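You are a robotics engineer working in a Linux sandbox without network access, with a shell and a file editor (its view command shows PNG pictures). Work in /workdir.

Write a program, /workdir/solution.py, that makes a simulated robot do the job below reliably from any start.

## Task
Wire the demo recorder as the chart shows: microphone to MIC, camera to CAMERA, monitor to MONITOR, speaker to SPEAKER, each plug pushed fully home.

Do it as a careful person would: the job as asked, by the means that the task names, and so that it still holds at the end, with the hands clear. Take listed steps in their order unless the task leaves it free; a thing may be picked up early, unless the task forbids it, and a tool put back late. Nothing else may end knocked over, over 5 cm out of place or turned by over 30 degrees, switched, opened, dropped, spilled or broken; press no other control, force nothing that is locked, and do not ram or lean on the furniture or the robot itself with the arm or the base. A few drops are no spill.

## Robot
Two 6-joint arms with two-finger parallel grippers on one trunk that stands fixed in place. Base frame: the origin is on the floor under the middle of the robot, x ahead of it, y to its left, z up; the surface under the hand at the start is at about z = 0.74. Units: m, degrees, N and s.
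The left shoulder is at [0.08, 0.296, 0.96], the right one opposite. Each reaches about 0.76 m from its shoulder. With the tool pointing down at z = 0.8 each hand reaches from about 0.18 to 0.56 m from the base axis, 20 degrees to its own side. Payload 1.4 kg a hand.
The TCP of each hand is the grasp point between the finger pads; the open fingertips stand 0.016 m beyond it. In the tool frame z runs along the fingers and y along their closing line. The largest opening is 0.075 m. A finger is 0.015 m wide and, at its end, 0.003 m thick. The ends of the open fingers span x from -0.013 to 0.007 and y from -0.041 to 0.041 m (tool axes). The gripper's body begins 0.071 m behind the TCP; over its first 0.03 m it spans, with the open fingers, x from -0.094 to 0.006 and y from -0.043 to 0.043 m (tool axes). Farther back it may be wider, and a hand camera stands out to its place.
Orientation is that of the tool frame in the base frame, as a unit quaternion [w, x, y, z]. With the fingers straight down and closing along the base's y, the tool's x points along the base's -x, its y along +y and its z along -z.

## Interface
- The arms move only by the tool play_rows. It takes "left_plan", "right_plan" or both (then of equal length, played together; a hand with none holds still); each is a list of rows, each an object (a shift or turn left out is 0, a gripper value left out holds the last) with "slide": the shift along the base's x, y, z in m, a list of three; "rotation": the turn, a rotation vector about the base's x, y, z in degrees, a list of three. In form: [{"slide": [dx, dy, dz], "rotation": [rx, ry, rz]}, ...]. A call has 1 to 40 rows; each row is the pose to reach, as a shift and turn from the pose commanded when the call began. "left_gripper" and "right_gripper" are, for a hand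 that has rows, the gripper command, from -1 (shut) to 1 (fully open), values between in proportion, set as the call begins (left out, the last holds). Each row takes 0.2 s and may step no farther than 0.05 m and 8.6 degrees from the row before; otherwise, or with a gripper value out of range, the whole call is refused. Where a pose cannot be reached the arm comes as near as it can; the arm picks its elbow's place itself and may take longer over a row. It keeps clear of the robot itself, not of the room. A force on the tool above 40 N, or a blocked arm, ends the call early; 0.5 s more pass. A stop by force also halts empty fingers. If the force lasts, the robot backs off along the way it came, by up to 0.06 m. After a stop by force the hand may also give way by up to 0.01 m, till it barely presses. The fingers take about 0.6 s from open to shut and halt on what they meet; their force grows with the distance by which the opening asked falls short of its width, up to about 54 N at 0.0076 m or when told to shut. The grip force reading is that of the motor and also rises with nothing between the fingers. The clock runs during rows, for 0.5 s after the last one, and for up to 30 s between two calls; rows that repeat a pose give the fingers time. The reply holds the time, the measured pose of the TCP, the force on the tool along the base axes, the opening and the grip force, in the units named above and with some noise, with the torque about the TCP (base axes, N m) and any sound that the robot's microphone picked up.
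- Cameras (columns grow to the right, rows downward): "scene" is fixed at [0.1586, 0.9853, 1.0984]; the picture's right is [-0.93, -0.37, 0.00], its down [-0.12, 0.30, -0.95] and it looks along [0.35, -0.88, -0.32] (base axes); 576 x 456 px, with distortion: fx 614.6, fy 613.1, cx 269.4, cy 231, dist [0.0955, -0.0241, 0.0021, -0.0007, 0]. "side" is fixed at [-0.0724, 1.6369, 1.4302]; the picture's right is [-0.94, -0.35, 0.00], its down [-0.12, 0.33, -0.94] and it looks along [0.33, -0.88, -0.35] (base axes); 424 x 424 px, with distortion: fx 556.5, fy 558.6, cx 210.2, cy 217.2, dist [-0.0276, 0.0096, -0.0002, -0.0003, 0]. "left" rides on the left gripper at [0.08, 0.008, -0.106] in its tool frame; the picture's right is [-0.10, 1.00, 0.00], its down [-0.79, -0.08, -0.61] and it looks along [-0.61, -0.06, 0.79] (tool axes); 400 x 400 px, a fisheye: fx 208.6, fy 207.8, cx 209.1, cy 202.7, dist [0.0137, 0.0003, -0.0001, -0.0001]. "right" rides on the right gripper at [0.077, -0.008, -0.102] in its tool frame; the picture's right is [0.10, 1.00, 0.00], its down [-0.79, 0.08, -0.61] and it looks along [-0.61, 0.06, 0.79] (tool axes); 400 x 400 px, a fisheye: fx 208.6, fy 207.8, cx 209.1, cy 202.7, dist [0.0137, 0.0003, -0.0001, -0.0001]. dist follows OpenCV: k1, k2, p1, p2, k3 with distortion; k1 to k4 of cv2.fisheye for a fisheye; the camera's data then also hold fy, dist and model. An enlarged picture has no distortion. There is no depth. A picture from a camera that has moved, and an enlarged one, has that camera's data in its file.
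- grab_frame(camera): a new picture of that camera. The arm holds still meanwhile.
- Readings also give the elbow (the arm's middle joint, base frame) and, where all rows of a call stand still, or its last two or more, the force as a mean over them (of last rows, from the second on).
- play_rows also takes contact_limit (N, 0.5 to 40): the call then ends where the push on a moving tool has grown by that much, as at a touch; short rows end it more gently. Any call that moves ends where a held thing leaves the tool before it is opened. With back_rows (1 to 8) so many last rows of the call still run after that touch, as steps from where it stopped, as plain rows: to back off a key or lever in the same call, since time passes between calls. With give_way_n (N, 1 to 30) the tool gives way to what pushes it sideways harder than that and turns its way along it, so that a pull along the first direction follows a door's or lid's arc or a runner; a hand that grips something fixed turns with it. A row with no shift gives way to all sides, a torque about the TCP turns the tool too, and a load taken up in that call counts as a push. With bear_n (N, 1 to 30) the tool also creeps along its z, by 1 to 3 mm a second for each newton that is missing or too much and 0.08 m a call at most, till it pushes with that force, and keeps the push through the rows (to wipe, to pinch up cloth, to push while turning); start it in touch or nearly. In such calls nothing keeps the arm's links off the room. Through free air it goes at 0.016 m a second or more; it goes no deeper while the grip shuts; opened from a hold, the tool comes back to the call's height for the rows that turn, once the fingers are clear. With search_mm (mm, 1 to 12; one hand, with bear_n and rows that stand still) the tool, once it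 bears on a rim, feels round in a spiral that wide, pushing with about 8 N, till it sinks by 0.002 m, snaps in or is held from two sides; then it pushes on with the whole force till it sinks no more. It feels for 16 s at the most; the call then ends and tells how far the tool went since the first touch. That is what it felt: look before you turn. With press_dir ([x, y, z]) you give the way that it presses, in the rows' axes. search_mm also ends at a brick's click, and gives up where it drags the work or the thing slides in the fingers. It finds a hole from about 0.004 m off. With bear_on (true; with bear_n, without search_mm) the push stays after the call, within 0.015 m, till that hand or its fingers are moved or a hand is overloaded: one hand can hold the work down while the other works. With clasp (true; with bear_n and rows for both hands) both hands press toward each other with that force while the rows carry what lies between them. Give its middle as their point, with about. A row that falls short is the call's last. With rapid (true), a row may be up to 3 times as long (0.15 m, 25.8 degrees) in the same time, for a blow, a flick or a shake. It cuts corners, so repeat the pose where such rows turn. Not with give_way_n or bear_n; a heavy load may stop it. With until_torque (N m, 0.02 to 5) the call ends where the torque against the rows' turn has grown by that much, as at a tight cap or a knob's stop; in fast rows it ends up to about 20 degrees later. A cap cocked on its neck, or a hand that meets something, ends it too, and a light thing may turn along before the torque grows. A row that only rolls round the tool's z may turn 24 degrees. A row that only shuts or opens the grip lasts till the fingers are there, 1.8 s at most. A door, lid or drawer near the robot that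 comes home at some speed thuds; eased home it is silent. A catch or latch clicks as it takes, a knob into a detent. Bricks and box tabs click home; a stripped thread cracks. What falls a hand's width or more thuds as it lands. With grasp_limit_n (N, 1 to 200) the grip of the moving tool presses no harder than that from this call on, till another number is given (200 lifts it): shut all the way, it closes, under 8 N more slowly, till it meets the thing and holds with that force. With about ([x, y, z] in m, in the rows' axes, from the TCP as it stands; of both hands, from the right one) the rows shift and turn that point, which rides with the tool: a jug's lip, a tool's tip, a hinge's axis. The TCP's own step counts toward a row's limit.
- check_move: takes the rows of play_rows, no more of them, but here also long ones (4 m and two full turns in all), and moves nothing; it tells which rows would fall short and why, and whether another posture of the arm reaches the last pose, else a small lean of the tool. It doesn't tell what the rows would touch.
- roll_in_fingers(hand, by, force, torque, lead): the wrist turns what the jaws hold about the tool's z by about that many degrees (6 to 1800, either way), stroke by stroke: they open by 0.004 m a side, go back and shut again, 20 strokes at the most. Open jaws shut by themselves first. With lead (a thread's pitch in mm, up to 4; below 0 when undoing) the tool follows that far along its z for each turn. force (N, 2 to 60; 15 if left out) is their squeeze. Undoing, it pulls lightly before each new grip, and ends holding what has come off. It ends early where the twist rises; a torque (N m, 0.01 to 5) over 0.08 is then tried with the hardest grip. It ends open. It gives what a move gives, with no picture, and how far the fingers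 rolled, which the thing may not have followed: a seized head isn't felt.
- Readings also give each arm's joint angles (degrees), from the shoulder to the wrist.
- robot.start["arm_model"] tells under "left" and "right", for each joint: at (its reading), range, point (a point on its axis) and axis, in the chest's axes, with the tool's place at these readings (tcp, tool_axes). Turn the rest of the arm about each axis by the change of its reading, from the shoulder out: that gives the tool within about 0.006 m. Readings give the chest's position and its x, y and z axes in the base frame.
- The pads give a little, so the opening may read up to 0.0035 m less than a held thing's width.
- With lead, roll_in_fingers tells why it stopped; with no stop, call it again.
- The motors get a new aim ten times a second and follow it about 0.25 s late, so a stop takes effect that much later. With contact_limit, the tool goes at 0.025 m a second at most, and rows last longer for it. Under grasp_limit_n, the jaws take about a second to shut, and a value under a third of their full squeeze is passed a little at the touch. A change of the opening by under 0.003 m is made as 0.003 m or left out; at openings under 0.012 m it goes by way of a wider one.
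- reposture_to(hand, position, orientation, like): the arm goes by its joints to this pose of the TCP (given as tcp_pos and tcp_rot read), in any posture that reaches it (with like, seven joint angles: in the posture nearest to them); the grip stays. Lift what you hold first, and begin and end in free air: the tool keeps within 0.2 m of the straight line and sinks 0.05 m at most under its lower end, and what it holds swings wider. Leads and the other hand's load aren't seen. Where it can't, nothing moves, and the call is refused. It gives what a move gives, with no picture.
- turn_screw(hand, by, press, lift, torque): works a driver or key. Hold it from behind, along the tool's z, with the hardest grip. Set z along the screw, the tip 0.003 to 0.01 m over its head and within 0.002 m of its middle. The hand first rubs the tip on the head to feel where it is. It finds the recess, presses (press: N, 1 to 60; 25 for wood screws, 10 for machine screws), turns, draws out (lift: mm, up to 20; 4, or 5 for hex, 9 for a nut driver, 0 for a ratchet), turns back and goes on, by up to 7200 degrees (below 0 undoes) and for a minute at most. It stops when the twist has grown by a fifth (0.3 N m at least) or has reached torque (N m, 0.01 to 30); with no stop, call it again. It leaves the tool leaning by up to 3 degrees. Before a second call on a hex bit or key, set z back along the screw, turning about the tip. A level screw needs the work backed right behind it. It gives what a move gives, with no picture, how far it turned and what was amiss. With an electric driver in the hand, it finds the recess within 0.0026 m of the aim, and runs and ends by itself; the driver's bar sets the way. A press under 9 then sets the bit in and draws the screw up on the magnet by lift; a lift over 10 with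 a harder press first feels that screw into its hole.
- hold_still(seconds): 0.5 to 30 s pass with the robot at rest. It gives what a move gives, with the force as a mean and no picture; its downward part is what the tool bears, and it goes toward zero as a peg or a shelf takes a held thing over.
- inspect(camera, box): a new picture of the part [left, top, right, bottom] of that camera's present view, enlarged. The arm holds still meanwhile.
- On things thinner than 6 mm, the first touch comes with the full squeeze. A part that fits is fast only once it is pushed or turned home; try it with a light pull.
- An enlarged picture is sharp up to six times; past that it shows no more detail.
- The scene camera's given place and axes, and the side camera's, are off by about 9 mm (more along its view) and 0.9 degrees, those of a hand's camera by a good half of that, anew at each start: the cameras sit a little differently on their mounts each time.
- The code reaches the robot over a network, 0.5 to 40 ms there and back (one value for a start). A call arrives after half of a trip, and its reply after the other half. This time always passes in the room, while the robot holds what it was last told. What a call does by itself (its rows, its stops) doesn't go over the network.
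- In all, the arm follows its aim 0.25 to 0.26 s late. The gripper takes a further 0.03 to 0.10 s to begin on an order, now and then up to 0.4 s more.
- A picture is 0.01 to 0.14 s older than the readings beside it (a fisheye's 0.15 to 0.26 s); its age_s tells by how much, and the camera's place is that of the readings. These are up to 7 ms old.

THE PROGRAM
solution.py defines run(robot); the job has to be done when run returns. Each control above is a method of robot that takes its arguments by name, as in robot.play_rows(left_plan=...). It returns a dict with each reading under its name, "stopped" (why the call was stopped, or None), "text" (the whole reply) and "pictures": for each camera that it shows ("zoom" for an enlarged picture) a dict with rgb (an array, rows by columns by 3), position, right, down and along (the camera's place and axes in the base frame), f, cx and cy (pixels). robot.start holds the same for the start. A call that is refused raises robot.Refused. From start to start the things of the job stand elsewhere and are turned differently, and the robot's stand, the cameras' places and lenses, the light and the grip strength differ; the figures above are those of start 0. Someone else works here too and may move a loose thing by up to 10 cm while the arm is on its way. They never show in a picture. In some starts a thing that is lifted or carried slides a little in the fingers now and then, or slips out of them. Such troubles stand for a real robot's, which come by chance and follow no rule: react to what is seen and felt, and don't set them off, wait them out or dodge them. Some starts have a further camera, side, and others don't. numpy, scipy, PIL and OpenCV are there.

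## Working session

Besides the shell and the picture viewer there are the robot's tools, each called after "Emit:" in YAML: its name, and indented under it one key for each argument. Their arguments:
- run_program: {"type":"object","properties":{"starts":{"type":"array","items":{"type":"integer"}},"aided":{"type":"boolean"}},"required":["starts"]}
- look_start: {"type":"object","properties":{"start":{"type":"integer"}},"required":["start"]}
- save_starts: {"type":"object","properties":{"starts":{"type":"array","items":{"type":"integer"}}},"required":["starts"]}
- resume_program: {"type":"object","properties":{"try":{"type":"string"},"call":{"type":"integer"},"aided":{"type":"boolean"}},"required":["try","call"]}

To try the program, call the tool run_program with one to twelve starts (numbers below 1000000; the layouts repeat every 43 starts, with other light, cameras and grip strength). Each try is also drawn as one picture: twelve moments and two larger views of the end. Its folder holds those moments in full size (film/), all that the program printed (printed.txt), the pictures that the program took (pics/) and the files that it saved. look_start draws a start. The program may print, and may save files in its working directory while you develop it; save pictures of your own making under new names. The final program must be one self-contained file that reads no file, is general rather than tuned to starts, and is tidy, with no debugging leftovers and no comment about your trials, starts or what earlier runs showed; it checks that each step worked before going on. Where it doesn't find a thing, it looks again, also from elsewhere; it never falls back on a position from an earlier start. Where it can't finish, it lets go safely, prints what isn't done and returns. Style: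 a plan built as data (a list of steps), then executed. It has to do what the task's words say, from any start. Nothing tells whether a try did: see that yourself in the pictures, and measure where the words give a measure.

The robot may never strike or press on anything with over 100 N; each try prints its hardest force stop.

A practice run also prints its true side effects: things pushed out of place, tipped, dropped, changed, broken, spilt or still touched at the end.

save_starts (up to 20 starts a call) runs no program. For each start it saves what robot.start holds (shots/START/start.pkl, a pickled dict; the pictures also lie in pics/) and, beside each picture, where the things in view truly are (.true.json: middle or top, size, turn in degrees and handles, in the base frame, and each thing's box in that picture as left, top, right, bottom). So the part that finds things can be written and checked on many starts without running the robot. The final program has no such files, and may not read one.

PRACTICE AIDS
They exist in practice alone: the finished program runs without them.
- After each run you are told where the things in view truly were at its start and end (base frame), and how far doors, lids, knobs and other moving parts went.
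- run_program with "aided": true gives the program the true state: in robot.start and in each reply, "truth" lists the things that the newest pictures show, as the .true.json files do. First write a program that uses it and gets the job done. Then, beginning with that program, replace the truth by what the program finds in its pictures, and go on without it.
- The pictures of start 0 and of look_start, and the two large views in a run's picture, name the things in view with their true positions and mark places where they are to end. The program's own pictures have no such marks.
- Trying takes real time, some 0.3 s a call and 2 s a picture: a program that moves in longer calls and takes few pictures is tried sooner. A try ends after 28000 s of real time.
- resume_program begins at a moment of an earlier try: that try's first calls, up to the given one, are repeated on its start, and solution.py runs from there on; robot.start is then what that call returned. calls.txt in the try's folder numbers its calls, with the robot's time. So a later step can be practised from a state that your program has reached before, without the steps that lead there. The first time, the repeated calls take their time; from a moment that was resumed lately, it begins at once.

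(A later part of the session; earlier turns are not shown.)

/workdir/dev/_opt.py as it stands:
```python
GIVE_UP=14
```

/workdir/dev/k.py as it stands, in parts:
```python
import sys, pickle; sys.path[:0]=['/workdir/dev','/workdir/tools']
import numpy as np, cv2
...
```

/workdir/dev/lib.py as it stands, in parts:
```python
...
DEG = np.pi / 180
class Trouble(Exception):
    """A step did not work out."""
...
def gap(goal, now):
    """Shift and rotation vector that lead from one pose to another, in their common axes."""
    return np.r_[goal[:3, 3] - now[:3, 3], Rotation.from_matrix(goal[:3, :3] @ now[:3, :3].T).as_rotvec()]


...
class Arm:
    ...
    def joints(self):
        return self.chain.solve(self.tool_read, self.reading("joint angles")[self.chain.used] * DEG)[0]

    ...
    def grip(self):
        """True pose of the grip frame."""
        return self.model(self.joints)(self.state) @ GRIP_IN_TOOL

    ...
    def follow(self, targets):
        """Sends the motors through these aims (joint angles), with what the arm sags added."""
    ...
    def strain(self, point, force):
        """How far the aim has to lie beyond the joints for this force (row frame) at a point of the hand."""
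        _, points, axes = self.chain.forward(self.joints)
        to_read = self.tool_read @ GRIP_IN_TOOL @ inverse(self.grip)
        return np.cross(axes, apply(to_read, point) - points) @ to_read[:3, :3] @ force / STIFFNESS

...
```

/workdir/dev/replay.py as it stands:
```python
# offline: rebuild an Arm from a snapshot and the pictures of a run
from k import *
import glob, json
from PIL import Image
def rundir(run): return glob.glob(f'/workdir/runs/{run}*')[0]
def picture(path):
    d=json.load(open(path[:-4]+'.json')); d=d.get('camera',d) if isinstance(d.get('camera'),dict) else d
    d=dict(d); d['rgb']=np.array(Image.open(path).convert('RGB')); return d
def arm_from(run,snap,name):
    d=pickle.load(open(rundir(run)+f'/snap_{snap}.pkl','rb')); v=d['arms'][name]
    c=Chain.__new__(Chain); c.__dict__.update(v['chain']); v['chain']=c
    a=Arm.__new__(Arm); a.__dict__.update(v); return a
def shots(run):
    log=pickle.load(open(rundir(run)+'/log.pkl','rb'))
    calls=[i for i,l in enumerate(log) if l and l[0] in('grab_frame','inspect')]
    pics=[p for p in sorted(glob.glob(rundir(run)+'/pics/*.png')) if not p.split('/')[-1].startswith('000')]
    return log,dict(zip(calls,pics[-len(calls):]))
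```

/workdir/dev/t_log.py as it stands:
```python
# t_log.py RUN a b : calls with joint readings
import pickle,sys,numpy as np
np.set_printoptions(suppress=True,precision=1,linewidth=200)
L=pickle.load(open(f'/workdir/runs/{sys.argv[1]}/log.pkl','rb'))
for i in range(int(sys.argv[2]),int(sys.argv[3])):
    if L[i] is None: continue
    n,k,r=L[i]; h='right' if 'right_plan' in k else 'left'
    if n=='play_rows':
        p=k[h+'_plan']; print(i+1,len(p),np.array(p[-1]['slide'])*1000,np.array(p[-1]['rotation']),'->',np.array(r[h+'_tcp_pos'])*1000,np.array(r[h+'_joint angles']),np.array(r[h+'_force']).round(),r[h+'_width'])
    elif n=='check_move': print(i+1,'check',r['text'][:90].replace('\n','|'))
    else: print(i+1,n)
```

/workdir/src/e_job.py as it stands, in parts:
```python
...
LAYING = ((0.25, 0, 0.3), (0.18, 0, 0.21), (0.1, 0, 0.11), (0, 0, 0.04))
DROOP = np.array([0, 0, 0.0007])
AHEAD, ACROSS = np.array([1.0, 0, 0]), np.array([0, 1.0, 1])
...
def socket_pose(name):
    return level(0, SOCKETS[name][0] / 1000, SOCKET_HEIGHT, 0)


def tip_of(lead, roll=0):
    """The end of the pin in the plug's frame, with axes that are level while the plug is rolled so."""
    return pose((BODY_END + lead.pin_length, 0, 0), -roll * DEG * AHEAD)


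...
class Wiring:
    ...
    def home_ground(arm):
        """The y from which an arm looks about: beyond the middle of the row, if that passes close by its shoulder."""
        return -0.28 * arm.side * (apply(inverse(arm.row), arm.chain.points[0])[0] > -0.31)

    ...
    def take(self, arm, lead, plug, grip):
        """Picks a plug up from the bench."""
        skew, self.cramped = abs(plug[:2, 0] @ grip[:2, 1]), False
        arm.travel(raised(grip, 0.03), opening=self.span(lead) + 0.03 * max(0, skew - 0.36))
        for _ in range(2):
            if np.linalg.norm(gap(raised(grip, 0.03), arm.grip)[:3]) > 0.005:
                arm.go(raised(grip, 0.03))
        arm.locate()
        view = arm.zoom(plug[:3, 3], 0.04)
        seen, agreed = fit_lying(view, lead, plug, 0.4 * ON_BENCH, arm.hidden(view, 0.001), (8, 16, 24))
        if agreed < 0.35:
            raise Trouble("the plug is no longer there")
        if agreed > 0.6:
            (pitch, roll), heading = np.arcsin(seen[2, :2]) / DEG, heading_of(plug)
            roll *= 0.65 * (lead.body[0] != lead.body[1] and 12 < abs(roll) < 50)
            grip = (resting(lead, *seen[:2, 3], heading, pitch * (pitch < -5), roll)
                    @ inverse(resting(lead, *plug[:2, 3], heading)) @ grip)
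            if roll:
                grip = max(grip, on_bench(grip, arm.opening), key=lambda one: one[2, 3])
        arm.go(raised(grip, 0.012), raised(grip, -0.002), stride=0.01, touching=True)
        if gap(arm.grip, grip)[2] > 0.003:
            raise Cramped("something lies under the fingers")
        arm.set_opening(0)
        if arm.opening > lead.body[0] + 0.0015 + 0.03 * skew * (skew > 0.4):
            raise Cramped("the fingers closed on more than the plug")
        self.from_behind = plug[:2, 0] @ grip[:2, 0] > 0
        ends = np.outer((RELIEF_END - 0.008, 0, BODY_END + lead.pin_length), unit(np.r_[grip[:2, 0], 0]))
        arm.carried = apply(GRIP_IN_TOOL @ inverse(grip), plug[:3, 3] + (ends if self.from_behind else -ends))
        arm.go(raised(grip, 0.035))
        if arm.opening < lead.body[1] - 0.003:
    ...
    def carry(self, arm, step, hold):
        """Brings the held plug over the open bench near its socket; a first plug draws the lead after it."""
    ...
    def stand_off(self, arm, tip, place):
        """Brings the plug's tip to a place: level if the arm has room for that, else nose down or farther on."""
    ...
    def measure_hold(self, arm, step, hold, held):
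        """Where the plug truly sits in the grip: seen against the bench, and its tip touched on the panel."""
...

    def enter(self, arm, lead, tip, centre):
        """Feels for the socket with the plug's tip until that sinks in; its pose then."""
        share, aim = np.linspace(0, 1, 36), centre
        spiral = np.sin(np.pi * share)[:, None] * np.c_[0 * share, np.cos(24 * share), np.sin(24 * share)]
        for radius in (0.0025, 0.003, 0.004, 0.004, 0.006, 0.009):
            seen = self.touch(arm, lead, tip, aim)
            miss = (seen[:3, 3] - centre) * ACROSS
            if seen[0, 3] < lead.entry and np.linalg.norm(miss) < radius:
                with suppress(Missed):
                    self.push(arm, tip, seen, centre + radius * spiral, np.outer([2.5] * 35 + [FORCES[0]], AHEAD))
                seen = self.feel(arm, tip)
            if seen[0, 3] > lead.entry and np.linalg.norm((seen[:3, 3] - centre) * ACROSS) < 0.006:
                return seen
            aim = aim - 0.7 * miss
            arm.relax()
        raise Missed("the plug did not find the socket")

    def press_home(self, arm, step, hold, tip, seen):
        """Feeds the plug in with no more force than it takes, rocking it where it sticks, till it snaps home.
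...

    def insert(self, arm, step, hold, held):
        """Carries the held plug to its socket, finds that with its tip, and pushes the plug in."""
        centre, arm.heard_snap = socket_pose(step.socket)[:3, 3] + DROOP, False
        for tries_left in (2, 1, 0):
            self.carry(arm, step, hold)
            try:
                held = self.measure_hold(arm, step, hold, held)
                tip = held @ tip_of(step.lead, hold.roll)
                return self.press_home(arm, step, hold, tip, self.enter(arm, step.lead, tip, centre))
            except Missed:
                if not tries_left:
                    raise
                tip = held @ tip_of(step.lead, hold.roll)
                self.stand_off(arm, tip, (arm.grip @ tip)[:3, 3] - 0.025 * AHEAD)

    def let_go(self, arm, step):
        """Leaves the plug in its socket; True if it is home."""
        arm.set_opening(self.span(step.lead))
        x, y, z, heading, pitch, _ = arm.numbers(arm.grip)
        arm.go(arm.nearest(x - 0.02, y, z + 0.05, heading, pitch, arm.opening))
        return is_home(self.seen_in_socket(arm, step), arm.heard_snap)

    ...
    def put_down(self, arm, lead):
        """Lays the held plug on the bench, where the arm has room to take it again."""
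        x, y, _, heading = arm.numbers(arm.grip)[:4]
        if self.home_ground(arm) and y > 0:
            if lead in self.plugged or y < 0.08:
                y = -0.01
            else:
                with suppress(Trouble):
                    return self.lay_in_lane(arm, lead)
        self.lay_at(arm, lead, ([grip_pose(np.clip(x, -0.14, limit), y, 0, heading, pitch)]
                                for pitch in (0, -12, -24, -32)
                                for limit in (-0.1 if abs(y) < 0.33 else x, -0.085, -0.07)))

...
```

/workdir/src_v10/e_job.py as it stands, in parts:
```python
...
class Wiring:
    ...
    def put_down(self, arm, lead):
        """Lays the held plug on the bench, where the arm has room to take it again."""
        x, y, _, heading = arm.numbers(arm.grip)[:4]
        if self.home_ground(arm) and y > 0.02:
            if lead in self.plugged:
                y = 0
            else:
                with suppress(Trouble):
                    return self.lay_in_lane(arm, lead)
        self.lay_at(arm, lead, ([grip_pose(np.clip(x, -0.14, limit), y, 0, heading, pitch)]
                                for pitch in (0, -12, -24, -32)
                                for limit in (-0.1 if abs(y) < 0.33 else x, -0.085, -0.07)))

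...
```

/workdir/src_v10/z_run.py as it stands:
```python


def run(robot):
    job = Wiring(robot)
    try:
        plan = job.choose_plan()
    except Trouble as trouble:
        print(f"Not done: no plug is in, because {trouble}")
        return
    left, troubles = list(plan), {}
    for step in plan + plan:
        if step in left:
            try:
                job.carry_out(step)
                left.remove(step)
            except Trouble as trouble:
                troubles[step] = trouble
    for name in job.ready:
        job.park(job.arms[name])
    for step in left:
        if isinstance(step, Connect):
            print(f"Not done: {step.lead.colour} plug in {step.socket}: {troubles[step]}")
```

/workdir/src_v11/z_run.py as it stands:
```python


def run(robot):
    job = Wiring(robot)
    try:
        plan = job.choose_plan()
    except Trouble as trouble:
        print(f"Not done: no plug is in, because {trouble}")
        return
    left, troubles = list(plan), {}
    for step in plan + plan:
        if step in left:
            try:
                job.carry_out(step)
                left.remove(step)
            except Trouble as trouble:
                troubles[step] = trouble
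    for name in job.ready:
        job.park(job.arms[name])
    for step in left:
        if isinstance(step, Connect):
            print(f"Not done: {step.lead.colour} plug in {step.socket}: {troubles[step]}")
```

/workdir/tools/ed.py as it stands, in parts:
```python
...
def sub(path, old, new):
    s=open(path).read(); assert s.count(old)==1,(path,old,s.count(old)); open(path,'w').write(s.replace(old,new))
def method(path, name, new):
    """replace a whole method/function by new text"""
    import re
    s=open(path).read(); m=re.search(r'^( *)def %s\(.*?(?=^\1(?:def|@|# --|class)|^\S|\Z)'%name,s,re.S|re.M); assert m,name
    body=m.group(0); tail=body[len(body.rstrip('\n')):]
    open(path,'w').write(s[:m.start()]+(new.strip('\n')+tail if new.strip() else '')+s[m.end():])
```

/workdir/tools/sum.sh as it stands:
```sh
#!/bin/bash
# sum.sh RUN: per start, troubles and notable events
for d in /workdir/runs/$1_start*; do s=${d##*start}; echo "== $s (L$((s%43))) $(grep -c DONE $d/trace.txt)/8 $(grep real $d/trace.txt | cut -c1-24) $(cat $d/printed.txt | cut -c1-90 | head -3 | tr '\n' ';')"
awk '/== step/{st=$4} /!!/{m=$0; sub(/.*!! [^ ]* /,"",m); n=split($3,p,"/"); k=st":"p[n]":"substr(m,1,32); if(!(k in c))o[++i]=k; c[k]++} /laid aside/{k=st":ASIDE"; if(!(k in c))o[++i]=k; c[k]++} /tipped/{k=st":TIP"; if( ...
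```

View /workdir/out/m1.png

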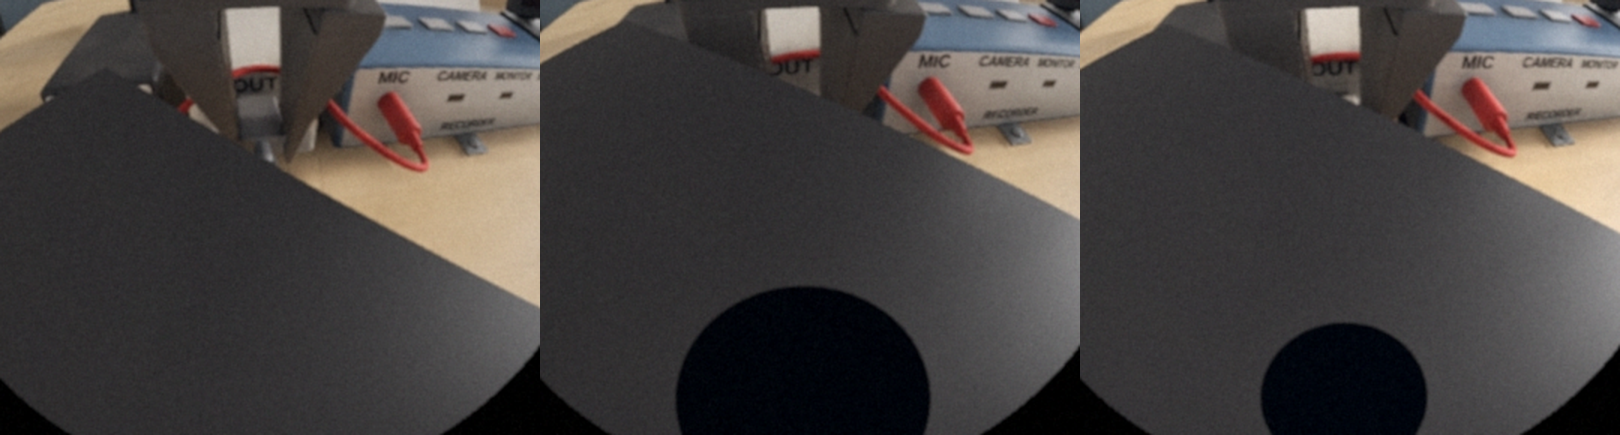

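```bash
cd /workdir; grep " hold (\|== step\| tips \|  enter\|  touch" runs/049_start139/trace.txt | awk '$1<345 || $1>975' | cut -c1-95 | head -44; awk '$1>=685 && $1<=712' runs/049_start139/trace.txt | cut -c1-150; cd dev; OMP_NUM_THREADS=1 python3 t_at.py 049_start139 camera left 684 $(seq 686 700) | grep -v "^ " | cut -c1-110 | uniq -f1
```

```text
  32   tips True [ 2.4 -1.  -1.  -0.3  0.2  0. ]
  45 == step fetch_red
 117 == step microphone
 131  hold (1.3 0.0 3.9 | 0.8 -23.1 -0.3)
 145   touch (0.2 255.3 49.4 | 0.4 -0.3 -0.2) F 4 f [-6. -7.  1.] w 13.7 from [-2.4  1.1 -0.4]
 146  hold (1.0 0.0 4.1 | 0.8 -23.1 -0.2)
 160   touch (10.4 256.3 41.1 | -0.5 -1.8 0.3) F 4 f [-2. -6.  0.] w 13.7 from [-3.1  2.5  0.3]
 229 == step MIC
 285  hold (11.2 0.1 6.9 | 1.1 -17.4 -0.3)
 298   touch (-1.4 83.6 49.0 | -0.4 0.1 0.5) F 4 f [-8. -6.  2.] w 13.7 from [-3.1  0.4  0.4]
 299  hold (12.8 0.0 6.3 | 1.3 -17.8 -0.4)
 312   touch (9.4 83.5 43.6 | 0.6 -1.5 -0.5) F 4 f [-5. -2. -0.] w 13.7 from [-1.3 -1.2  0.6]
 343 == step fetch_grey
 981  hold (9.2 0.0 -1.8 | 0.0 -2.3 0.5)
 988   touch (2.7 -31.4 51.1 | -0.2 -0.1 -0.5) F 4 f [-8. -3.  1.] w 20.1 from [-2.7  0.7 -0.3]
 989  hold (6.7 0.2 -0.7 | -0.0 -2.3 0.5)
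 996   touch (0.9 -28.2 41.1 | -0.7 0.3 0.3) F 4 f [-8. -4.  3.] w 19.9 from [-3.3  0.4 -0.8]
 998   enter (1.5 -28.0 41.2 | 0.1 -0.0 0.1) F 4 f [ 1. -2. -2.] w 19.9
1021 == step monitor
1085  hold (5.3 -0.2 -2.4 | 0.1 5.7 -0.8)
1092   touch (5.6 -167.3 51.7 | 0.6 -0.1 -0.2) F 4 f [-8. -1.  1.] w 20.3 from [-3.5  0.3  0.5]
1093  hold (0.1 0.1 -0.1 | -0.5 6.7 -1.0)
1100   touch (-0.0 -168.2 49.2 | -0.1 0.1 0.2) F 4 f [-8. -3.  2.] w 20.3 from [-1.7  1.2  0.5]
1101  hold (0.2 0.1 -0.1 | -0.6 6.5 -1.2)
1108   touch (0.8 -166.4 40.7 | -0.3 0.3 0.1) F 4 f [-8. -2.  3.] w 19.9 from [-3.   0.3 -0.7]
1110   enter (2.1 -166.2 42.7 | 0.4 -0.9 -0.2) F 4 f [-3. -2.  2.] w 19.9
1169 == step SPEAKER
1218  hold (6.6 -0.2 -0.5 | -0.1 0.7 -0.0)
1225   touch (-0.4 -83.4 49.5 | -0.3 0.3 0.4) F 4 f [-7. -3.  1.] w 10.9 from [-2.6  0.5  1. ]
1226  hold (7.0 -0.4 -0.7 | -0.2 0.5 -0.0)
1233   touch (4.2 -84.0 41.5 | 0.4 -0.1 -0.2) F 4 f [-8. -1.  1.] w 10.9 from [-3.7  0.2 -0.6]
1252 == step speaker
1264  hold (6.0 -0.2 -0.5 | -0.2 -0.7 0.0)
1271   touch (0.0 -263.0 51.0 | 0.1 0.2 0.0) F 4 f [-9. -1.  1.] w 10.9 from [-3.8  0.2  1.3]
1272  hold (5.9 -0.3 -0.5 | -0.4 -0.8 0.0)
1279   touch (3.3 -259.6 41.4 | -0.0 0.7 -0.1) F 4 f [-8. -0.  1.] w 10.9 from [-3.6  1.   0.9]
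1298 == step camera
 685   fit#106 see_hold (-89.8 53.9 59.3 | -0.9 23.6 -1.0) q 0.90 rel (-0.6 -0.2 0.2 | 0.6 0.2 0.5)
 685  hold (8.1 -0.2 8.2 | -0.7 -18.3 -0.1)
 685 !! carry_out/connect/insert/measure_hold the plug has slid in the fingers
 685  recover w 19.9
 694    [play_rows] heard: thud, thud
 701   spot#108 []
 703   spot#109 []
 705   LAG survey/look_down/travel/drive [ 0.   1.4 -2.9  1.3  0.2  0.4] [ 6.5 -2.9  0.6]
 706   spot#110 [('0.41', '-202 -462 70')]
 708   LAG survey/look_down/travel/drive [-0.3 -1.8  3.7 -2.2 -0.4 -0.3] [ 7.4 -5.7  0.4]
 709   spot#111 []
 710   fit#112 identify (-201.3 -463.3 6.1 | 68.7 0.8 -0.1) q 0.29 rel (-1.2 -0.9 0.1 | -1.3 0.8 -0.1)
 710   fit#113 identify (-205.6 -466.5 10.5 | 84.5 0.7 88.4) q 0.74 rel (-5.7 0.0 -2.0 | -0.7 14.5 -1.8)
 710   fit#114 identify (-200.7 -463.4 6.0 | -106.9 -0.5 0.1) q 0.23 rel (1.2 1.5 0.0 | 3.1 -0.5 0.1)
 710   fit#115 identify (-204.6 -468.1 9.8 | -91.2 0.1 90.0) q 0.70 rel (6.9 -0.6 0.5 | -0.1 18.8 -0.0)
 710  plug (-204.6 -468.1 9.8 | -91.2 0.1 90.0)
offsets [-0.   0.4 -0.3  2.9 -0.1  1.7] stand [ 19.3 -51.2  -5.    0.2  -1.3   2.8] sag [ 0.    0.05  0.03  0.
684 (-102 54 59|0 -42 0) [-14.  12. 136.  38.  85.  28.] lee 54 clear 32 [-0.3  0.3  1. ]
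687 (-101 55 59|0 -42 0) [-15.  12. 136.  38.  85.  28.] lee 54 clear 32 [ 0.9  0.8 -0.3]
691 (-103 -11 36|-1 -12 0) [ 14.   4. 148.  14. 106.  55.] lee 20 clear 65 [-0.5  1.5  1.5]
693 (-103 -11 7|-1 -12 0) [ 14.  11. 150.   5. 106.  55.] lee 17 clear 43 [0.5 0.1 2.6]
694 (-102 -11 8|-1 -12 0) [ 14.  11. 150.   5. 107.  55.] lee 18 clear 43 [1.3 0.9 1.3]
696 (-100 -11 69|-1 -12 0) [ 13.  -2. 145.  23. 107.  55.] lee 42 clear 74 [-0.4 -1.1 -2.8]
697 (-100 -12 69|-1 -12 0) [ 13.  -2. 144.  23. 107.  55.] lee 42 clear 74 [-1.5 -1.  -3.3]
698 (-99 -12 74|-1 -12 0) [ 13.  -3. 144.  25. 107.  54.] lee 47 clear 76 [ 0.5 -1.1 -2. ]
699 (-85 -9 99|0 -32 1) [ -1.   8. 126.  44.  90.  42.] lee 112 clear 73 [-3.6 -0.6 -0.8]
700 (-85 -10 99|0 -32 1) [ -1.   8. 126.  44.  90.  42.] lee 105 clear 61 [-4.2 -0.7 -0.5]
```

```bash
cd /workdir; awk '/== step SPEAKER/{p=1} p' runs/049_start144/trace.txt | grep -v "spot#\|identify\| use " | awk '!/fit#/ || !s[$1]++' | cut -c1-130 | head -22; cd dev; a=$(grep -m1 "== step SPEAKER" ../runs/049_start144/trace.txt | awk '{print $1}'); OMP_NUM_THREADS=1 python3 t_log.py 049_start144 $((a+4)) $((a+42)) | grep -v "check\|grab\|inspect" | cut -c1-160
```

```text
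 655 == step SPEAKER
 658  plug (3.4 -419.6 5.4 | -158.8 0.8 -0.0)
 663   LAG turn_round/take/travel/drive [ 0.   1.6 -3.5  2.1  0.5  0.2] [-0.9  1.2  1.8]
 666   fit#160 take (2.1 -418.4 6.0 | -159.8 0.5 0.0) q 0.95 rel (0.8 -1.7 0.0 | -1.0 0.5 0.0)
 669 !! carry_out/connect/turn_round/take the fingers did not get the plug
 669  recover w 0.0
 674   LAG survey/look_down/travel/drive [ 0.  -1.9  3.8 -2.1 -0.1 -0.3] [ 1.5  0.  -1.4]
 677  plug (11.4 -440.7 5.8 | -161.0 0.6 -0.1)
 690   fit#165 take (11.0 -439.2 6.0 | -162.2 0.4 -0.0) q 0.97 rel (-0.1 -1.6 0.1 | -1.1 0.4 -0.0)
 691 !! carry_out/connect/turn_round/take something lies under the fingers
 691  recover w 34.7
 702  plug (7.1 -439.0 6.1 | -161.9 0.7 -0.1)
 708   LAG turn_round/take/travel/drive [ 0.4  0.8 -2.4 -0.   0.4  0. ] [-4.8  2.6  1.5]
 715   fit#170 take (9.5 -437.5 6.1 | -161.7 0.4 0.0) q 0.97 rel (-2.8 -0.7 0.1 | 0.2 0.4 0.0)
 720 !! carry_out/connect/turn_round/take the fingers did not get the plug
 720  recover w 0.0
 728   LAG survey/look_down/travel/drive [-0.  -2.8  5.6 -4.  -0.6 -0.4] [-5.8  3.   0.5]
 731  plug (9.0 -440.7 6.2 | -161.0 0.7 -0.1)
 744   fit#175 take (8.5 -437.5 5.9 | -162.3 0.1 -0.0) q 0.97 rel (-0.5 -3.1 -0.0 | -1.3 0.1 -0.0)
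 747 !! carry_out/connect/turn_round/take the fingers did not get the plug
 747  recover w 0.0
 757  plug (11.1 -449.2 6.1 | -157.9 0.7 -0.1)
663 18 [ 87.2   8.9 -73. ] [-10.  -22.2  55.7] -> [654.5  46.9 784. ] [ 28.5  73.2   0.   43.1  24.2 122.2  46.8] [-1.  1.  2.] 0.0283
664 4 [0. 0. 0.] [0. 0. 0.] -> [655.1  46.4 784.2] [ 28.5  73.2   0.   43.2  23.9 122.2  46.8] [ 0. -1.  1.] 0.0364
667 8 [  6.8  -4.7 -18.7] [-0.7 -1.8  0.3] -> [657.6  45.9 756.5] [ 28.6  76.8   0.   42.6  20.5 122.7  46.9] [-8.  5.  2.] 0.0364
668 4 [0. 0. 0.] [0. 0. 0.] -> [664.5  42.  763.5] [ 28.7  77.    0.   41.6  19.1 123.3  47.1] [-6.  4.  3.] 0.0
669 7 [ 6.4  2.7 70.3] [-0.9 -1.  -0.9] -> [659.7  48.4 800.1] [ 28.4  72.4   0.   41.5  25.6 123.1  47. ] [-2.  1. -2.] 0.0
671 3 [ -5.4   0.7 -21.4] [0.9 1.2 0.5] -> [658.4  47.3 799.4] [ 28.6  72.3   0.   42.   25.3 123.2  47. ] [ 3. -2.  0.] 0.0
672 4 [0. 0. 0.] [0. 0. 0.] -> [658.4  47.8 799.3] [ 28.5  72.2   0.   42.1  25.3 123.2  47. ] [ 5. -3.  0.] 0.028
673 5 [ 3.2 -3.1 38.6] [-0.9 -1.7 -0. ] -> [656.2  47.7 807.9] [ 28.6  71.6   0.   40.9  27.8 123.2  47. ] [ 1. -0. -2.] 0.028
674 17 [-69.   38.9  35.1] [ 12.   21.7 -50.7] -> [590.7  82.6 848.9] [22.3 60.   0.  46.1 46.2 89.8 -0.5] [ 2.  0. -1.] 0.028
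675 4 [0. 0. 0.] [0. 0. 0.] -> [589.7  83.2 849.2] [22.2 59.9  0.  46.  46.6 89.6 -0.7] [ 3. -2. -2.] 0.0745
678 4 [0. 0. 0.] [0. 0. 0.] -> [590.   83.3 850.4] [22.2 59.8  0.  46.1 46.5 89.6 -0.7] [ 4. -2. -1.] 0.0276
685 19 [  77.   -45.2 -105.2] [-16.5 -20.   53.1] -> [673.4  33.2 781.6] [ 28.1  77.2   0.   37.4  21.9 119.9  50.5] [-1.  0.  2.] 0.0276
686 4 [0. 0. 0.] [0. 0. 0.] -> [674.5  32.8 782.5] [ 28.1  77.1   0.   37.7  21.4 119.9  50.7] [ 1. -2.  1.] 0.0347
688 3 [ 9.2 10.  12.5] [-0.3 -0.7  1.3] -> [678.5  41.2 783. ] [ 27.3  77.2   0.   37.3  21.6 120.   50.7] [-5.  3.  1.] 0.0347
691 8 [ -1.6 -12.6 -26.9] [-0.6 -1.2 -1. ] -> [678.5  34.9 760.3] [ 27.8  79.8   0.   37.8  17.6 120.1  50.8] [-4.  3.  2.] 0.0347
693 3 [ 3.4 -0.6 18.2] [-0.6 -0.7 -0.5] -> [679.5  34.8 762.1] [ 27.7  79.7   0.   37.6  17.6 120.1  50.7] [-6.  3. -1.] 0.0347
694 4 [0. 0. 0.] [0. 0. 0.] -> [679.7  34.7 762.3] [ 27.7  79.7   0.   37.6  17.6 120.1  50.7] [-5.  3.  0.] 0.0347
696 7 [ 4.4 -1.9 79. ] [-1.  -1.9 -0. ] -> [682.4  34.  822. ] [ 27.7  74.    0.   36.2  23.6 120.   50.7] [ 2. -2. -2.] 0.0347
```

```bash
cd /workdir; cat > /tmp/e.py <<'E'
import sys; sys.path.insert(0,'/workdir/tools')
from ed import *
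sub(J,"if self.home_ground(arm) and y > 0:\n            if lead in self.plugged or y < 0.08:\n                y = -0.01\n","if self.home_ground(arm) and y > 0.02:\n            if lead in self.plugged:\n                y = 0\n")
sub(J,'''        skew, self.cramped = abs(plug[:2, 0] @ grip[:2, 1]), False
''','''        skew, hovering, self.cramped = abs(plug[:2, 0] @ grip[:2, 1]), self.cramped, False
''')
sub(J,'''        if gap(arm.grip, grip)[2] > 0.003:
''','''        if arm.joints[2] < STRETCHED and not hovering:
            arm.follow([arm.aim - arm.sag + arm.strain(grip[:3, 3], (0, 0, -3))])
        if gap(arm.grip, grip)[2] > 0.003:
''')
sub(J,'''DROOP = np''','''# With its elbow straighter than this an arm is so soft that it has to bear on the bench to stay down.
STRETCHED = 62 * DEG
SEARCH_RADII = (0.0025, 0.003, 0.004, 0.004, 0.006, 0.009)
DROOP = np''')
sub(J,'''    def enter(self, arm, lead, tip, centre):
        """Feels for the socket with the plug's tip until that sinks in; its pose then."""''','''    def enter(self, arm, lead, tip, centre, radii):
        """Feels for the socket with the plug's tip, in spirals of these radii, until that sinks in; its pose then."""''')
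sub(J,"        for radius in (0.0025, 0.003, 0.004, 0.004, 0.006, 0.009):\n","        for radius in radii:\n")
method(J,'insert','''
    def insert(self, arm, step, hold, held):
        """Carries the held plug to its socket, finds that with its tip, and pushes the plug in.

        After a miss it feels about more widely; after the second one it measures the hold anew.
        """
        centre, arm.heard_snap = socket_pose(step.socket)[:3, 3] + DROOP, False
        measured = False
        for attempt in range(4):
            try:
                if not measured:
                    self.carry(arm, step, hold)
                    held = self.measure_hold(arm, step, hold, held)
                measured, tip = not measured, held @ tip_of(step.lead, hold.roll)
                seen = self.enter(arm, step.lead, tip, centre, SEARCH_RADII[2 * (attempt > 0):])
                return self.press_home(arm, step, hold, tip, seen)
            except Missed:
                tip = held @ tip_of(step.lead, hold.roll)
                self.stand_off(arm, tip, (arm.grip @ tip)[:3, 3] - 0.025 * AHEAD)
        raise Trouble("the plug did not find the socket")
''')
E
python3 /tmp/e.py; tools/build.sh src/z_run.py dev/_opt.py dev/trace.py; grep -n "def touch" -A12 src/e_job.py | head -5; cat tools/resume.sh; ls runs/049_start144/*.pkl
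```

```text
507:    def touch(self, arm, lead, tip, place):
508-        """Brings the plug's tip straight up to a place on the panel and sets it on lightly; its pose there."""
509-        for distance in (0.026, 0.016, 0.006):
510-            self.stand_off(arm, tip, place - distance * AHEAD)
511-            if distance < 0.02:
#!/bin/bash
# resume.sh RUN SNAP : build a dev solution that resumes from that snapshot; prints the call number
cd /workdir; d=$(ls -d runs/$1* | head -1); echo "RESUME='/workdir/$d/snap_$2.pkl'" > dev/_resume.py
tools/build.sh src/z_run.py dev/_resume.py dev/trace.py
python3 -c "import pickle,sys;sys.path.insert(0,'dev');print('$d',pickle.load(open('$d/snap_$2.pkl','rb'))['calls'])"
runs/049_start144/keep.pkl
runs/049_start144/log.pkl
runs/049_start144/snap_CAMERA.pkl
runs/049_start144/snap_MIC.pkl
runs/049_start144/snap_MONITOR.pkl
runs/049_start144/snap_SPEAKER.pkl
runs/049_start144/snap_cal_left.pkl
runs/049_start144/snap_cal_right.pkl
runs/049_start144/snap_camera.pkl
runs/049_start144/snap_fetch_black.pkl
runs/049_start144/snap_fetch_grey.pkl
runs/049_start144/snap_fetch_red.pkl
runs/049_start144/snap_microphone.pkl
runs/049_start144/snap_monitor.pkl
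runs/049_start144/snap_speaker.pkl
```

```bash
cd /workdir; rm -rf src_v12; cp -r src src_v12
```

```text
(no output)
```

Emit:
run_program:
  starts: [144,139,187,182,211,230]

```text
start 144: the program ran to its end; ended at 1044 s after 863 calls; force stops 2, the hardest at 40 N; side effects: none; picture: runs/050_start144/film.png
truly, at the start (base frame, m): red microphone lead middle [0.147, 0.609, 0.744]; red microphone plug middle [0.068, 0.486, 0.747], turned 137.0 degrees; red microphone plug middle [0.263, 0.698, 0.747], turned -43.0 degrees; grey video lead middle [0.064, 0.653, 0.743]; grey video plug middle [0.001, 0.533, 0.746], turned 142.0 degrees; grey video plug middle [0.167, 0.742, 0.746], turned -38.0 degrees; black video lead middle [0.69, 0.042, 0.744]; black video plug middle [0.593, -0.054, 0.746], turned 145.0 degrees; black video plug middle [0.745, 0.166, 0.746], turned -34.0 degrees; green speaker lead middle [0.739, 0.164, 0.743]; green speaker plug middle [0.661, 0.05, 0.746], turned 156.0 degrees; green speaker plug middle [0.771, 0.299, 0.746], turned -24.0 degrees
truly, at the end (base frame, m): red microphone lead middle [0.206, 0.433, 0.78]; red microphone plug middle [0.179, 0.519, 0.78], turned -46.0 degrees; red microphone plug middle [0.3, 0.398, 0.78], turned -45.0 degrees; grey video lead middle [0.234, 0.35, 0.762]; grey video plug middle [0.235, 0.449, 0.78], turned -46.0 degrees; grey video plug middle [0.333, 0.351, 0.78], turned -45.0 degrees; black video lead middle [0.369, 0.213, 0.765]; black video plug middle [0.372, 0.311, 0.78], turned -43.0 degrees; black video plug middle [0.47, 0.214, 0.781], turned -45.0 degrees; green speaker lead middle [0.427, 0.166, 0.769]; green speaker plug middle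 [0.414, 0.273, 0.78], turned -44.0 degrees; green speaker plug middle [0.538, 0.149, 0.78], turned -45.0 degrees

start 139: the program ran to its end; ended at 989 s after 811 calls; force stops 0; side effects: none; picture: runs/050_start139/film.png
truly, at the start (base frame, m): red microphone lead middle [0.179, 0.596, 0.744]; red microphone plug middle [0.102, 0.471, 0.747], turned 138.0 degrees; red microphone plug middle [0.294, 0.686, 0.747], turned -42.0 degrees; grey video lead middle [0.153, 0.69, 0.743]; grey video plug middle [0.115, 0.559, 0.746], turned 153.0 degrees; grey video plug middle [0.236, 0.797, 0.746], turned -27.0 degrees; black video lead middle [0.734, 0.09, 0.743]; black video plug middle [0.628, 0.004, 0.746], turned 140.0 degrees; black video plug middle [0.8, 0.208, 0.746], turned -40.0 degrees; green speaker lead middle [0.703, 0.133, 0.743]; green speaker plug middle [0.603, 0.037, 0.746], turned 145.0 degrees; green speaker plug middle [0.76, 0.259, 0.746], turned -35.0 degrees
truly, at the end (base frame, m): red microphone lead middle [0.202, 0.433, 0.784]; red microphone plug middle [0.179, 0.519, 0.78], turned -46.0 degrees; red microphone plug middle [0.3, 0.398, 0.78], turned -44.0 degrees; grey video lead middle [0.233, 0.35, 0.762]; grey video plug middle [0.235, 0.449, 0.78], turned -45.0 degrees; grey video plug middle [0.333, 0.351, 0.78], turned -45.0 degrees; black video lead middle [0.367, 0.213, 0.769]; black video plug middle [0.372, 0.311, 0.78], turned -44.0 degrees; black video plug middle [0.469, 0.214, 0.78], turned -46.0 degrees; green speaker lead middle [0.427, 0.165, 0.769]; green speaker plug middle [0.414, 0.273, 0.78], turned -44.0 degrees; green speaker plug middle [0.538, 0.149, 0.78], turned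 -45.0 degrees

start 187: the program ran to its end; ended at 987 s after 789 calls; force stops 0; side effects: none; picture: runs/050_start187/film.png
truly, at the start (base frame, m): red microphone lead middle [0.147, 0.609, 0.744]; red microphone plug middle [0.068, 0.486, 0.747], turned 137.0 degrees; red microphone plug middle [0.263, 0.698, 0.747], turned -43.0 degrees; grey video lead middle [0.064, 0.653, 0.743]; grey video plug middle [0.001, 0.533, 0.746], turned 142.0 degrees; grey video plug middle [0.167, 0.742, 0.746], turned -38.0 degrees; black video lead middle [0.69, 0.042, 0.744]; black video plug middle [0.593, -0.054, 0.746], turned 145.0 degrees; black video plug middle [0.745, 0.166, 0.746], turned -34.0 degrees; green speaker lead middle [0.739, 0.164, 0.743]; green speaker plug middle [0.661, 0.05, 0.746], turned 156.0 degrees; green speaker plug middle [0.771, 0.299, 0.746], turned -24.0 degrees
truly, at the end (base frame, m): red microphone lead middle [0.207, 0.433, 0.781]; red microphone plug middle [0.179, 0.519, 0.78], turned -46.0 degrees; red microphone plug middle [0.3, 0.398, 0.78], turned -45.0 degrees; grey video lead middle [0.233, 0.35, 0.763]; grey video plug middle [0.235, 0.449, 0.78], turned -46.0 degrees; grey video plug middle [0.333, 0.351, 0.781], turned -45.0 degrees; black video lead middle [0.369, 0.214, 0.765]; black video plug middle [0.372, 0.311, 0.78], turned -44.0 degrees; black video plug middle [0.47, 0.214, 0.781], turned -45.0 degrees; green speaker lead middle [0.427, 0.165, 0.769]; green speaker plug middle [0.414, 0.273, 0.78], turned -44.0 degrees; green speaker plug middle [0.538, 0.149, 0.78], turned -45.0 degrees

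start 182: the program ran to its end; ended at 985 s after 809 calls; force stops 1, the hardest at 40 N; side effects: none; picture: runs/050_start182/film.png
truly, at the start (base frame, m): red microphone lead middle [0.179, 0.596, 0.744]; red microphone plug middle [0.102, 0.471, 0.747], turned 138.0 degrees; red microphone plug middle [0.294, 0.686, 0.747], turned -42.0 degrees; grey video lead middle [0.153, 0.69, 0.743]; grey video plug middle [0.115, 0.559, 0.746], turned 153.0 degrees; grey video plug middle [0.236, 0.797, 0.746], turned -27.0 degrees; black video lead middle [0.734, 0.09, 0.743]; black video plug middle [0.628, 0.004, 0.746], turned 140.0 degrees; black video plug middle [0.8, 0.208, 0.746], turned -40.0 degrees; green speaker lead middle [0.703, 0.133, 0.743]; green speaker plug middle [0.603, 0.037, 0.746], turned 145.0 degrees; green speaker plug middle [0.76, 0.259, 0.746], turned -35.0 degrees
truly, at the end (base frame, m): red microphone lead middle [0.204, 0.43, 0.78]; red microphone plug middle [0.179, 0.518, 0.78], turned -46.0 degrees; red microphone plug middle [0.3, 0.398, 0.78], turned -45.0 degrees; grey video lead middle [0.233, 0.349, 0.762]; grey video plug middle [0.235, 0.449, 0.78], turned -46.0 degrees; grey video plug middle [0.333, 0.351, 0.78], turned -45.0 degrees; black video lead middle [0.368, 0.213, 0.769]; black video plug middle [0.372, 0.311, 0.78], turned -44.0 degrees; black video plug middle [0.47, 0.214, 0.78], turned -45.0 degrees; green speaker lead middle [0.426, 0.165, 0.77]; green speaker plug middle [0.414, 0.274, 0.78], turned -45.0 degrees; green speaker plug middle [0.538, 0.149, 0.78], turned -45.0 degrees

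start 211: the program ran to its end; ended at 909 s after 754 calls; force stops 0; side effects: none; picture: runs/050_start211/film.png
truly, at the start (base frame, m): red microphone lead middle [0.244, 0.53, 0.767]; red microphone plug middle [0.125, 0.451, 0.747], turned 127.0 degrees; red microphone plug middle [0.355, 0.625, 0.747], turned -53.0 degrees; grey video lead middle [0.04, 0.695, 0.743]; grey video plug middle [-0.007, 0.568, 0.746], turned 149.0 degrees; grey video plug middle [0.131, 0.796, 0.746], turned -31.0 degrees; black video lead middle [0.681, 0.03, 0.743]; black video plug middle [0.577, -0.058, 0.746], turned 141.0 degrees; black video plug middle [0.745, 0.15, 0.746], turned -39.0 degrees; green speaker lead middle [0.651, 0.115, 0.743]; green speaker plug middle [0.523, 0.061, 0.746], turned 124.0 degrees; green speaker plug middle [0.75, 0.211, 0.746], turned -56.0 degrees; wiring chart middle [0.631, 0.502, 0.873], turned -47.0 degrees
truly, at the end (base frame, m): red microphone lead middle [0.187, 0.408, 0.763]; red microphone plug middle [0.18, 0.519, 0.78], turned 137.0 degrees; red microphone plug middle [0.3, 0.398, 0.78], turned 135.0 degrees; grey video lead middle [0.231, 0.351, 0.763]; grey video plug middle [0.235, 0.449, 0.78], turned -46.0 degrees; grey video plug middle [0.332, 0.351, 0.781], turned -45.0 degrees; black video lead middle [0.368, 0.213, 0.767]; black video plug middle [0.372, 0.311, 0.78], turned -44.0 degrees; black video plug middle [0.47, 0.214, 0.781], turned -46.0 degrees; green speaker lead middle [0.427, 0.165, 0.769]; green speaker plug middle [0.414, 0.273, 0.78], turned -44.0 degrees; green speaker plug middle [0.538, 0.149, 0.78], turned -45.0 degrees; wiring chart middle [0.631, 0.502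, 0.873], turned -47.0 degrees

start 230: the program ran to its end; ended at 1166 s after 962 calls; force stops 3, the hardest at 40 N; side effects: none; picture: runs/050_start230/film.png
truly, at the start (base frame, m): red microphone lead middle [0.147, 0.609, 0.744]; red microphone plug middle [0.068, 0.486, 0.747], turned 137.0 degrees; red microphone plug middle [0.263, 0.698, 0.747], turned -43.0 degrees; grey video lead middle [0.064, 0.653, 0.743]; grey video plug middle [0.001, 0.533, 0.746], turned 142.0 degrees; grey video plug middle [0.167, 0.742, 0.746], turned -38.0 degrees; black video lead middle [0.69, 0.042, 0.744]; black video plug middle [0.593, -0.054, 0.746], turned 145.0 degrees; black video plug middle [0.745, 0.166, 0.746], turned -34.0 degrees; green speaker lead middle [0.739, 0.164, 0.743]; green speaker plug middle [0.661, 0.05, 0.746], turned 156.0 degrees; green speaker plug middle [0.771, 0.299, 0.746], turned -24.0 degrees
truly, at the end (base frame, m): red microphone lead middle [0.207, 0.432, 0.781]; red microphone plug middle [0.179, 0.519, 0.78], turned -46.0 degrees; red microphone plug middle [0.3, 0.398, 0.78], turned -45.0 degrees; grey video lead middle [0.233, 0.35, 0.762]; grey video plug middle [0.235, 0.449, 0.78], turned -46.0 degrees; grey video plug middle [0.333, 0.351, 0.78], turned -45.0 degrees; black video lead middle [0.368, 0.213, 0.766]; black video plug middle [0.372, 0.311, 0.78], turned -44.0 degrees; black video plug middle [0.47, 0.214, 0.781], turned -45.0 degrees; green speaker lead middle [0.427, 0.166, 0.768]; green speaker plug middle [0.414, 0.273, 0.78], turned -45.0 degrees; green speaker plug middle [0.538, 0.149, 0.78], turned -45.0 degrees
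```

```bash
cd /workdir; tools/sum.sh 050 | cut -c1-330; grep -h "leant\|thud\|held up" runs/050*/trace.txt | head -5; awk 'length>120{print FILENAME": "FNR": "length}' src/*.py
```

```text
== 139 (L10) 8/8  811 real 1302 s cpu 68  
fetch_red:take:something lies under the fingers; SPEAKER:turn; 
== 144 (L15) 8/8  863 real 1363 s cpu 73  
MIC:push:the left arm was stopped: stoppe x3; SPEAKER:turn; 
== 182 (L10) 8/8  809 real 1300 s cpu 68  
microphone:push:the left arm was stopped: stoppe x3; SPEAKER:turn; 
== 187 (L15) 8/8  789 real 1320 s cpu 67  
microphone:push:the left arm was stopped: stoppe x5; SPEAKER:turn; 
== 211 (L39) 8/8  754 real 1203 s cpu 61  
SPEAKER:turn; 
== 230 (L15) 8/8  962 real 1721 s cpu 75  
MIC:push:the left arm was stopped: stoppe x4; camera:enter:the plug did not find the socket; SPEAKER:turn; 
src/c_arm.py: 369: 121
src/e_job.py: 713: 121
```

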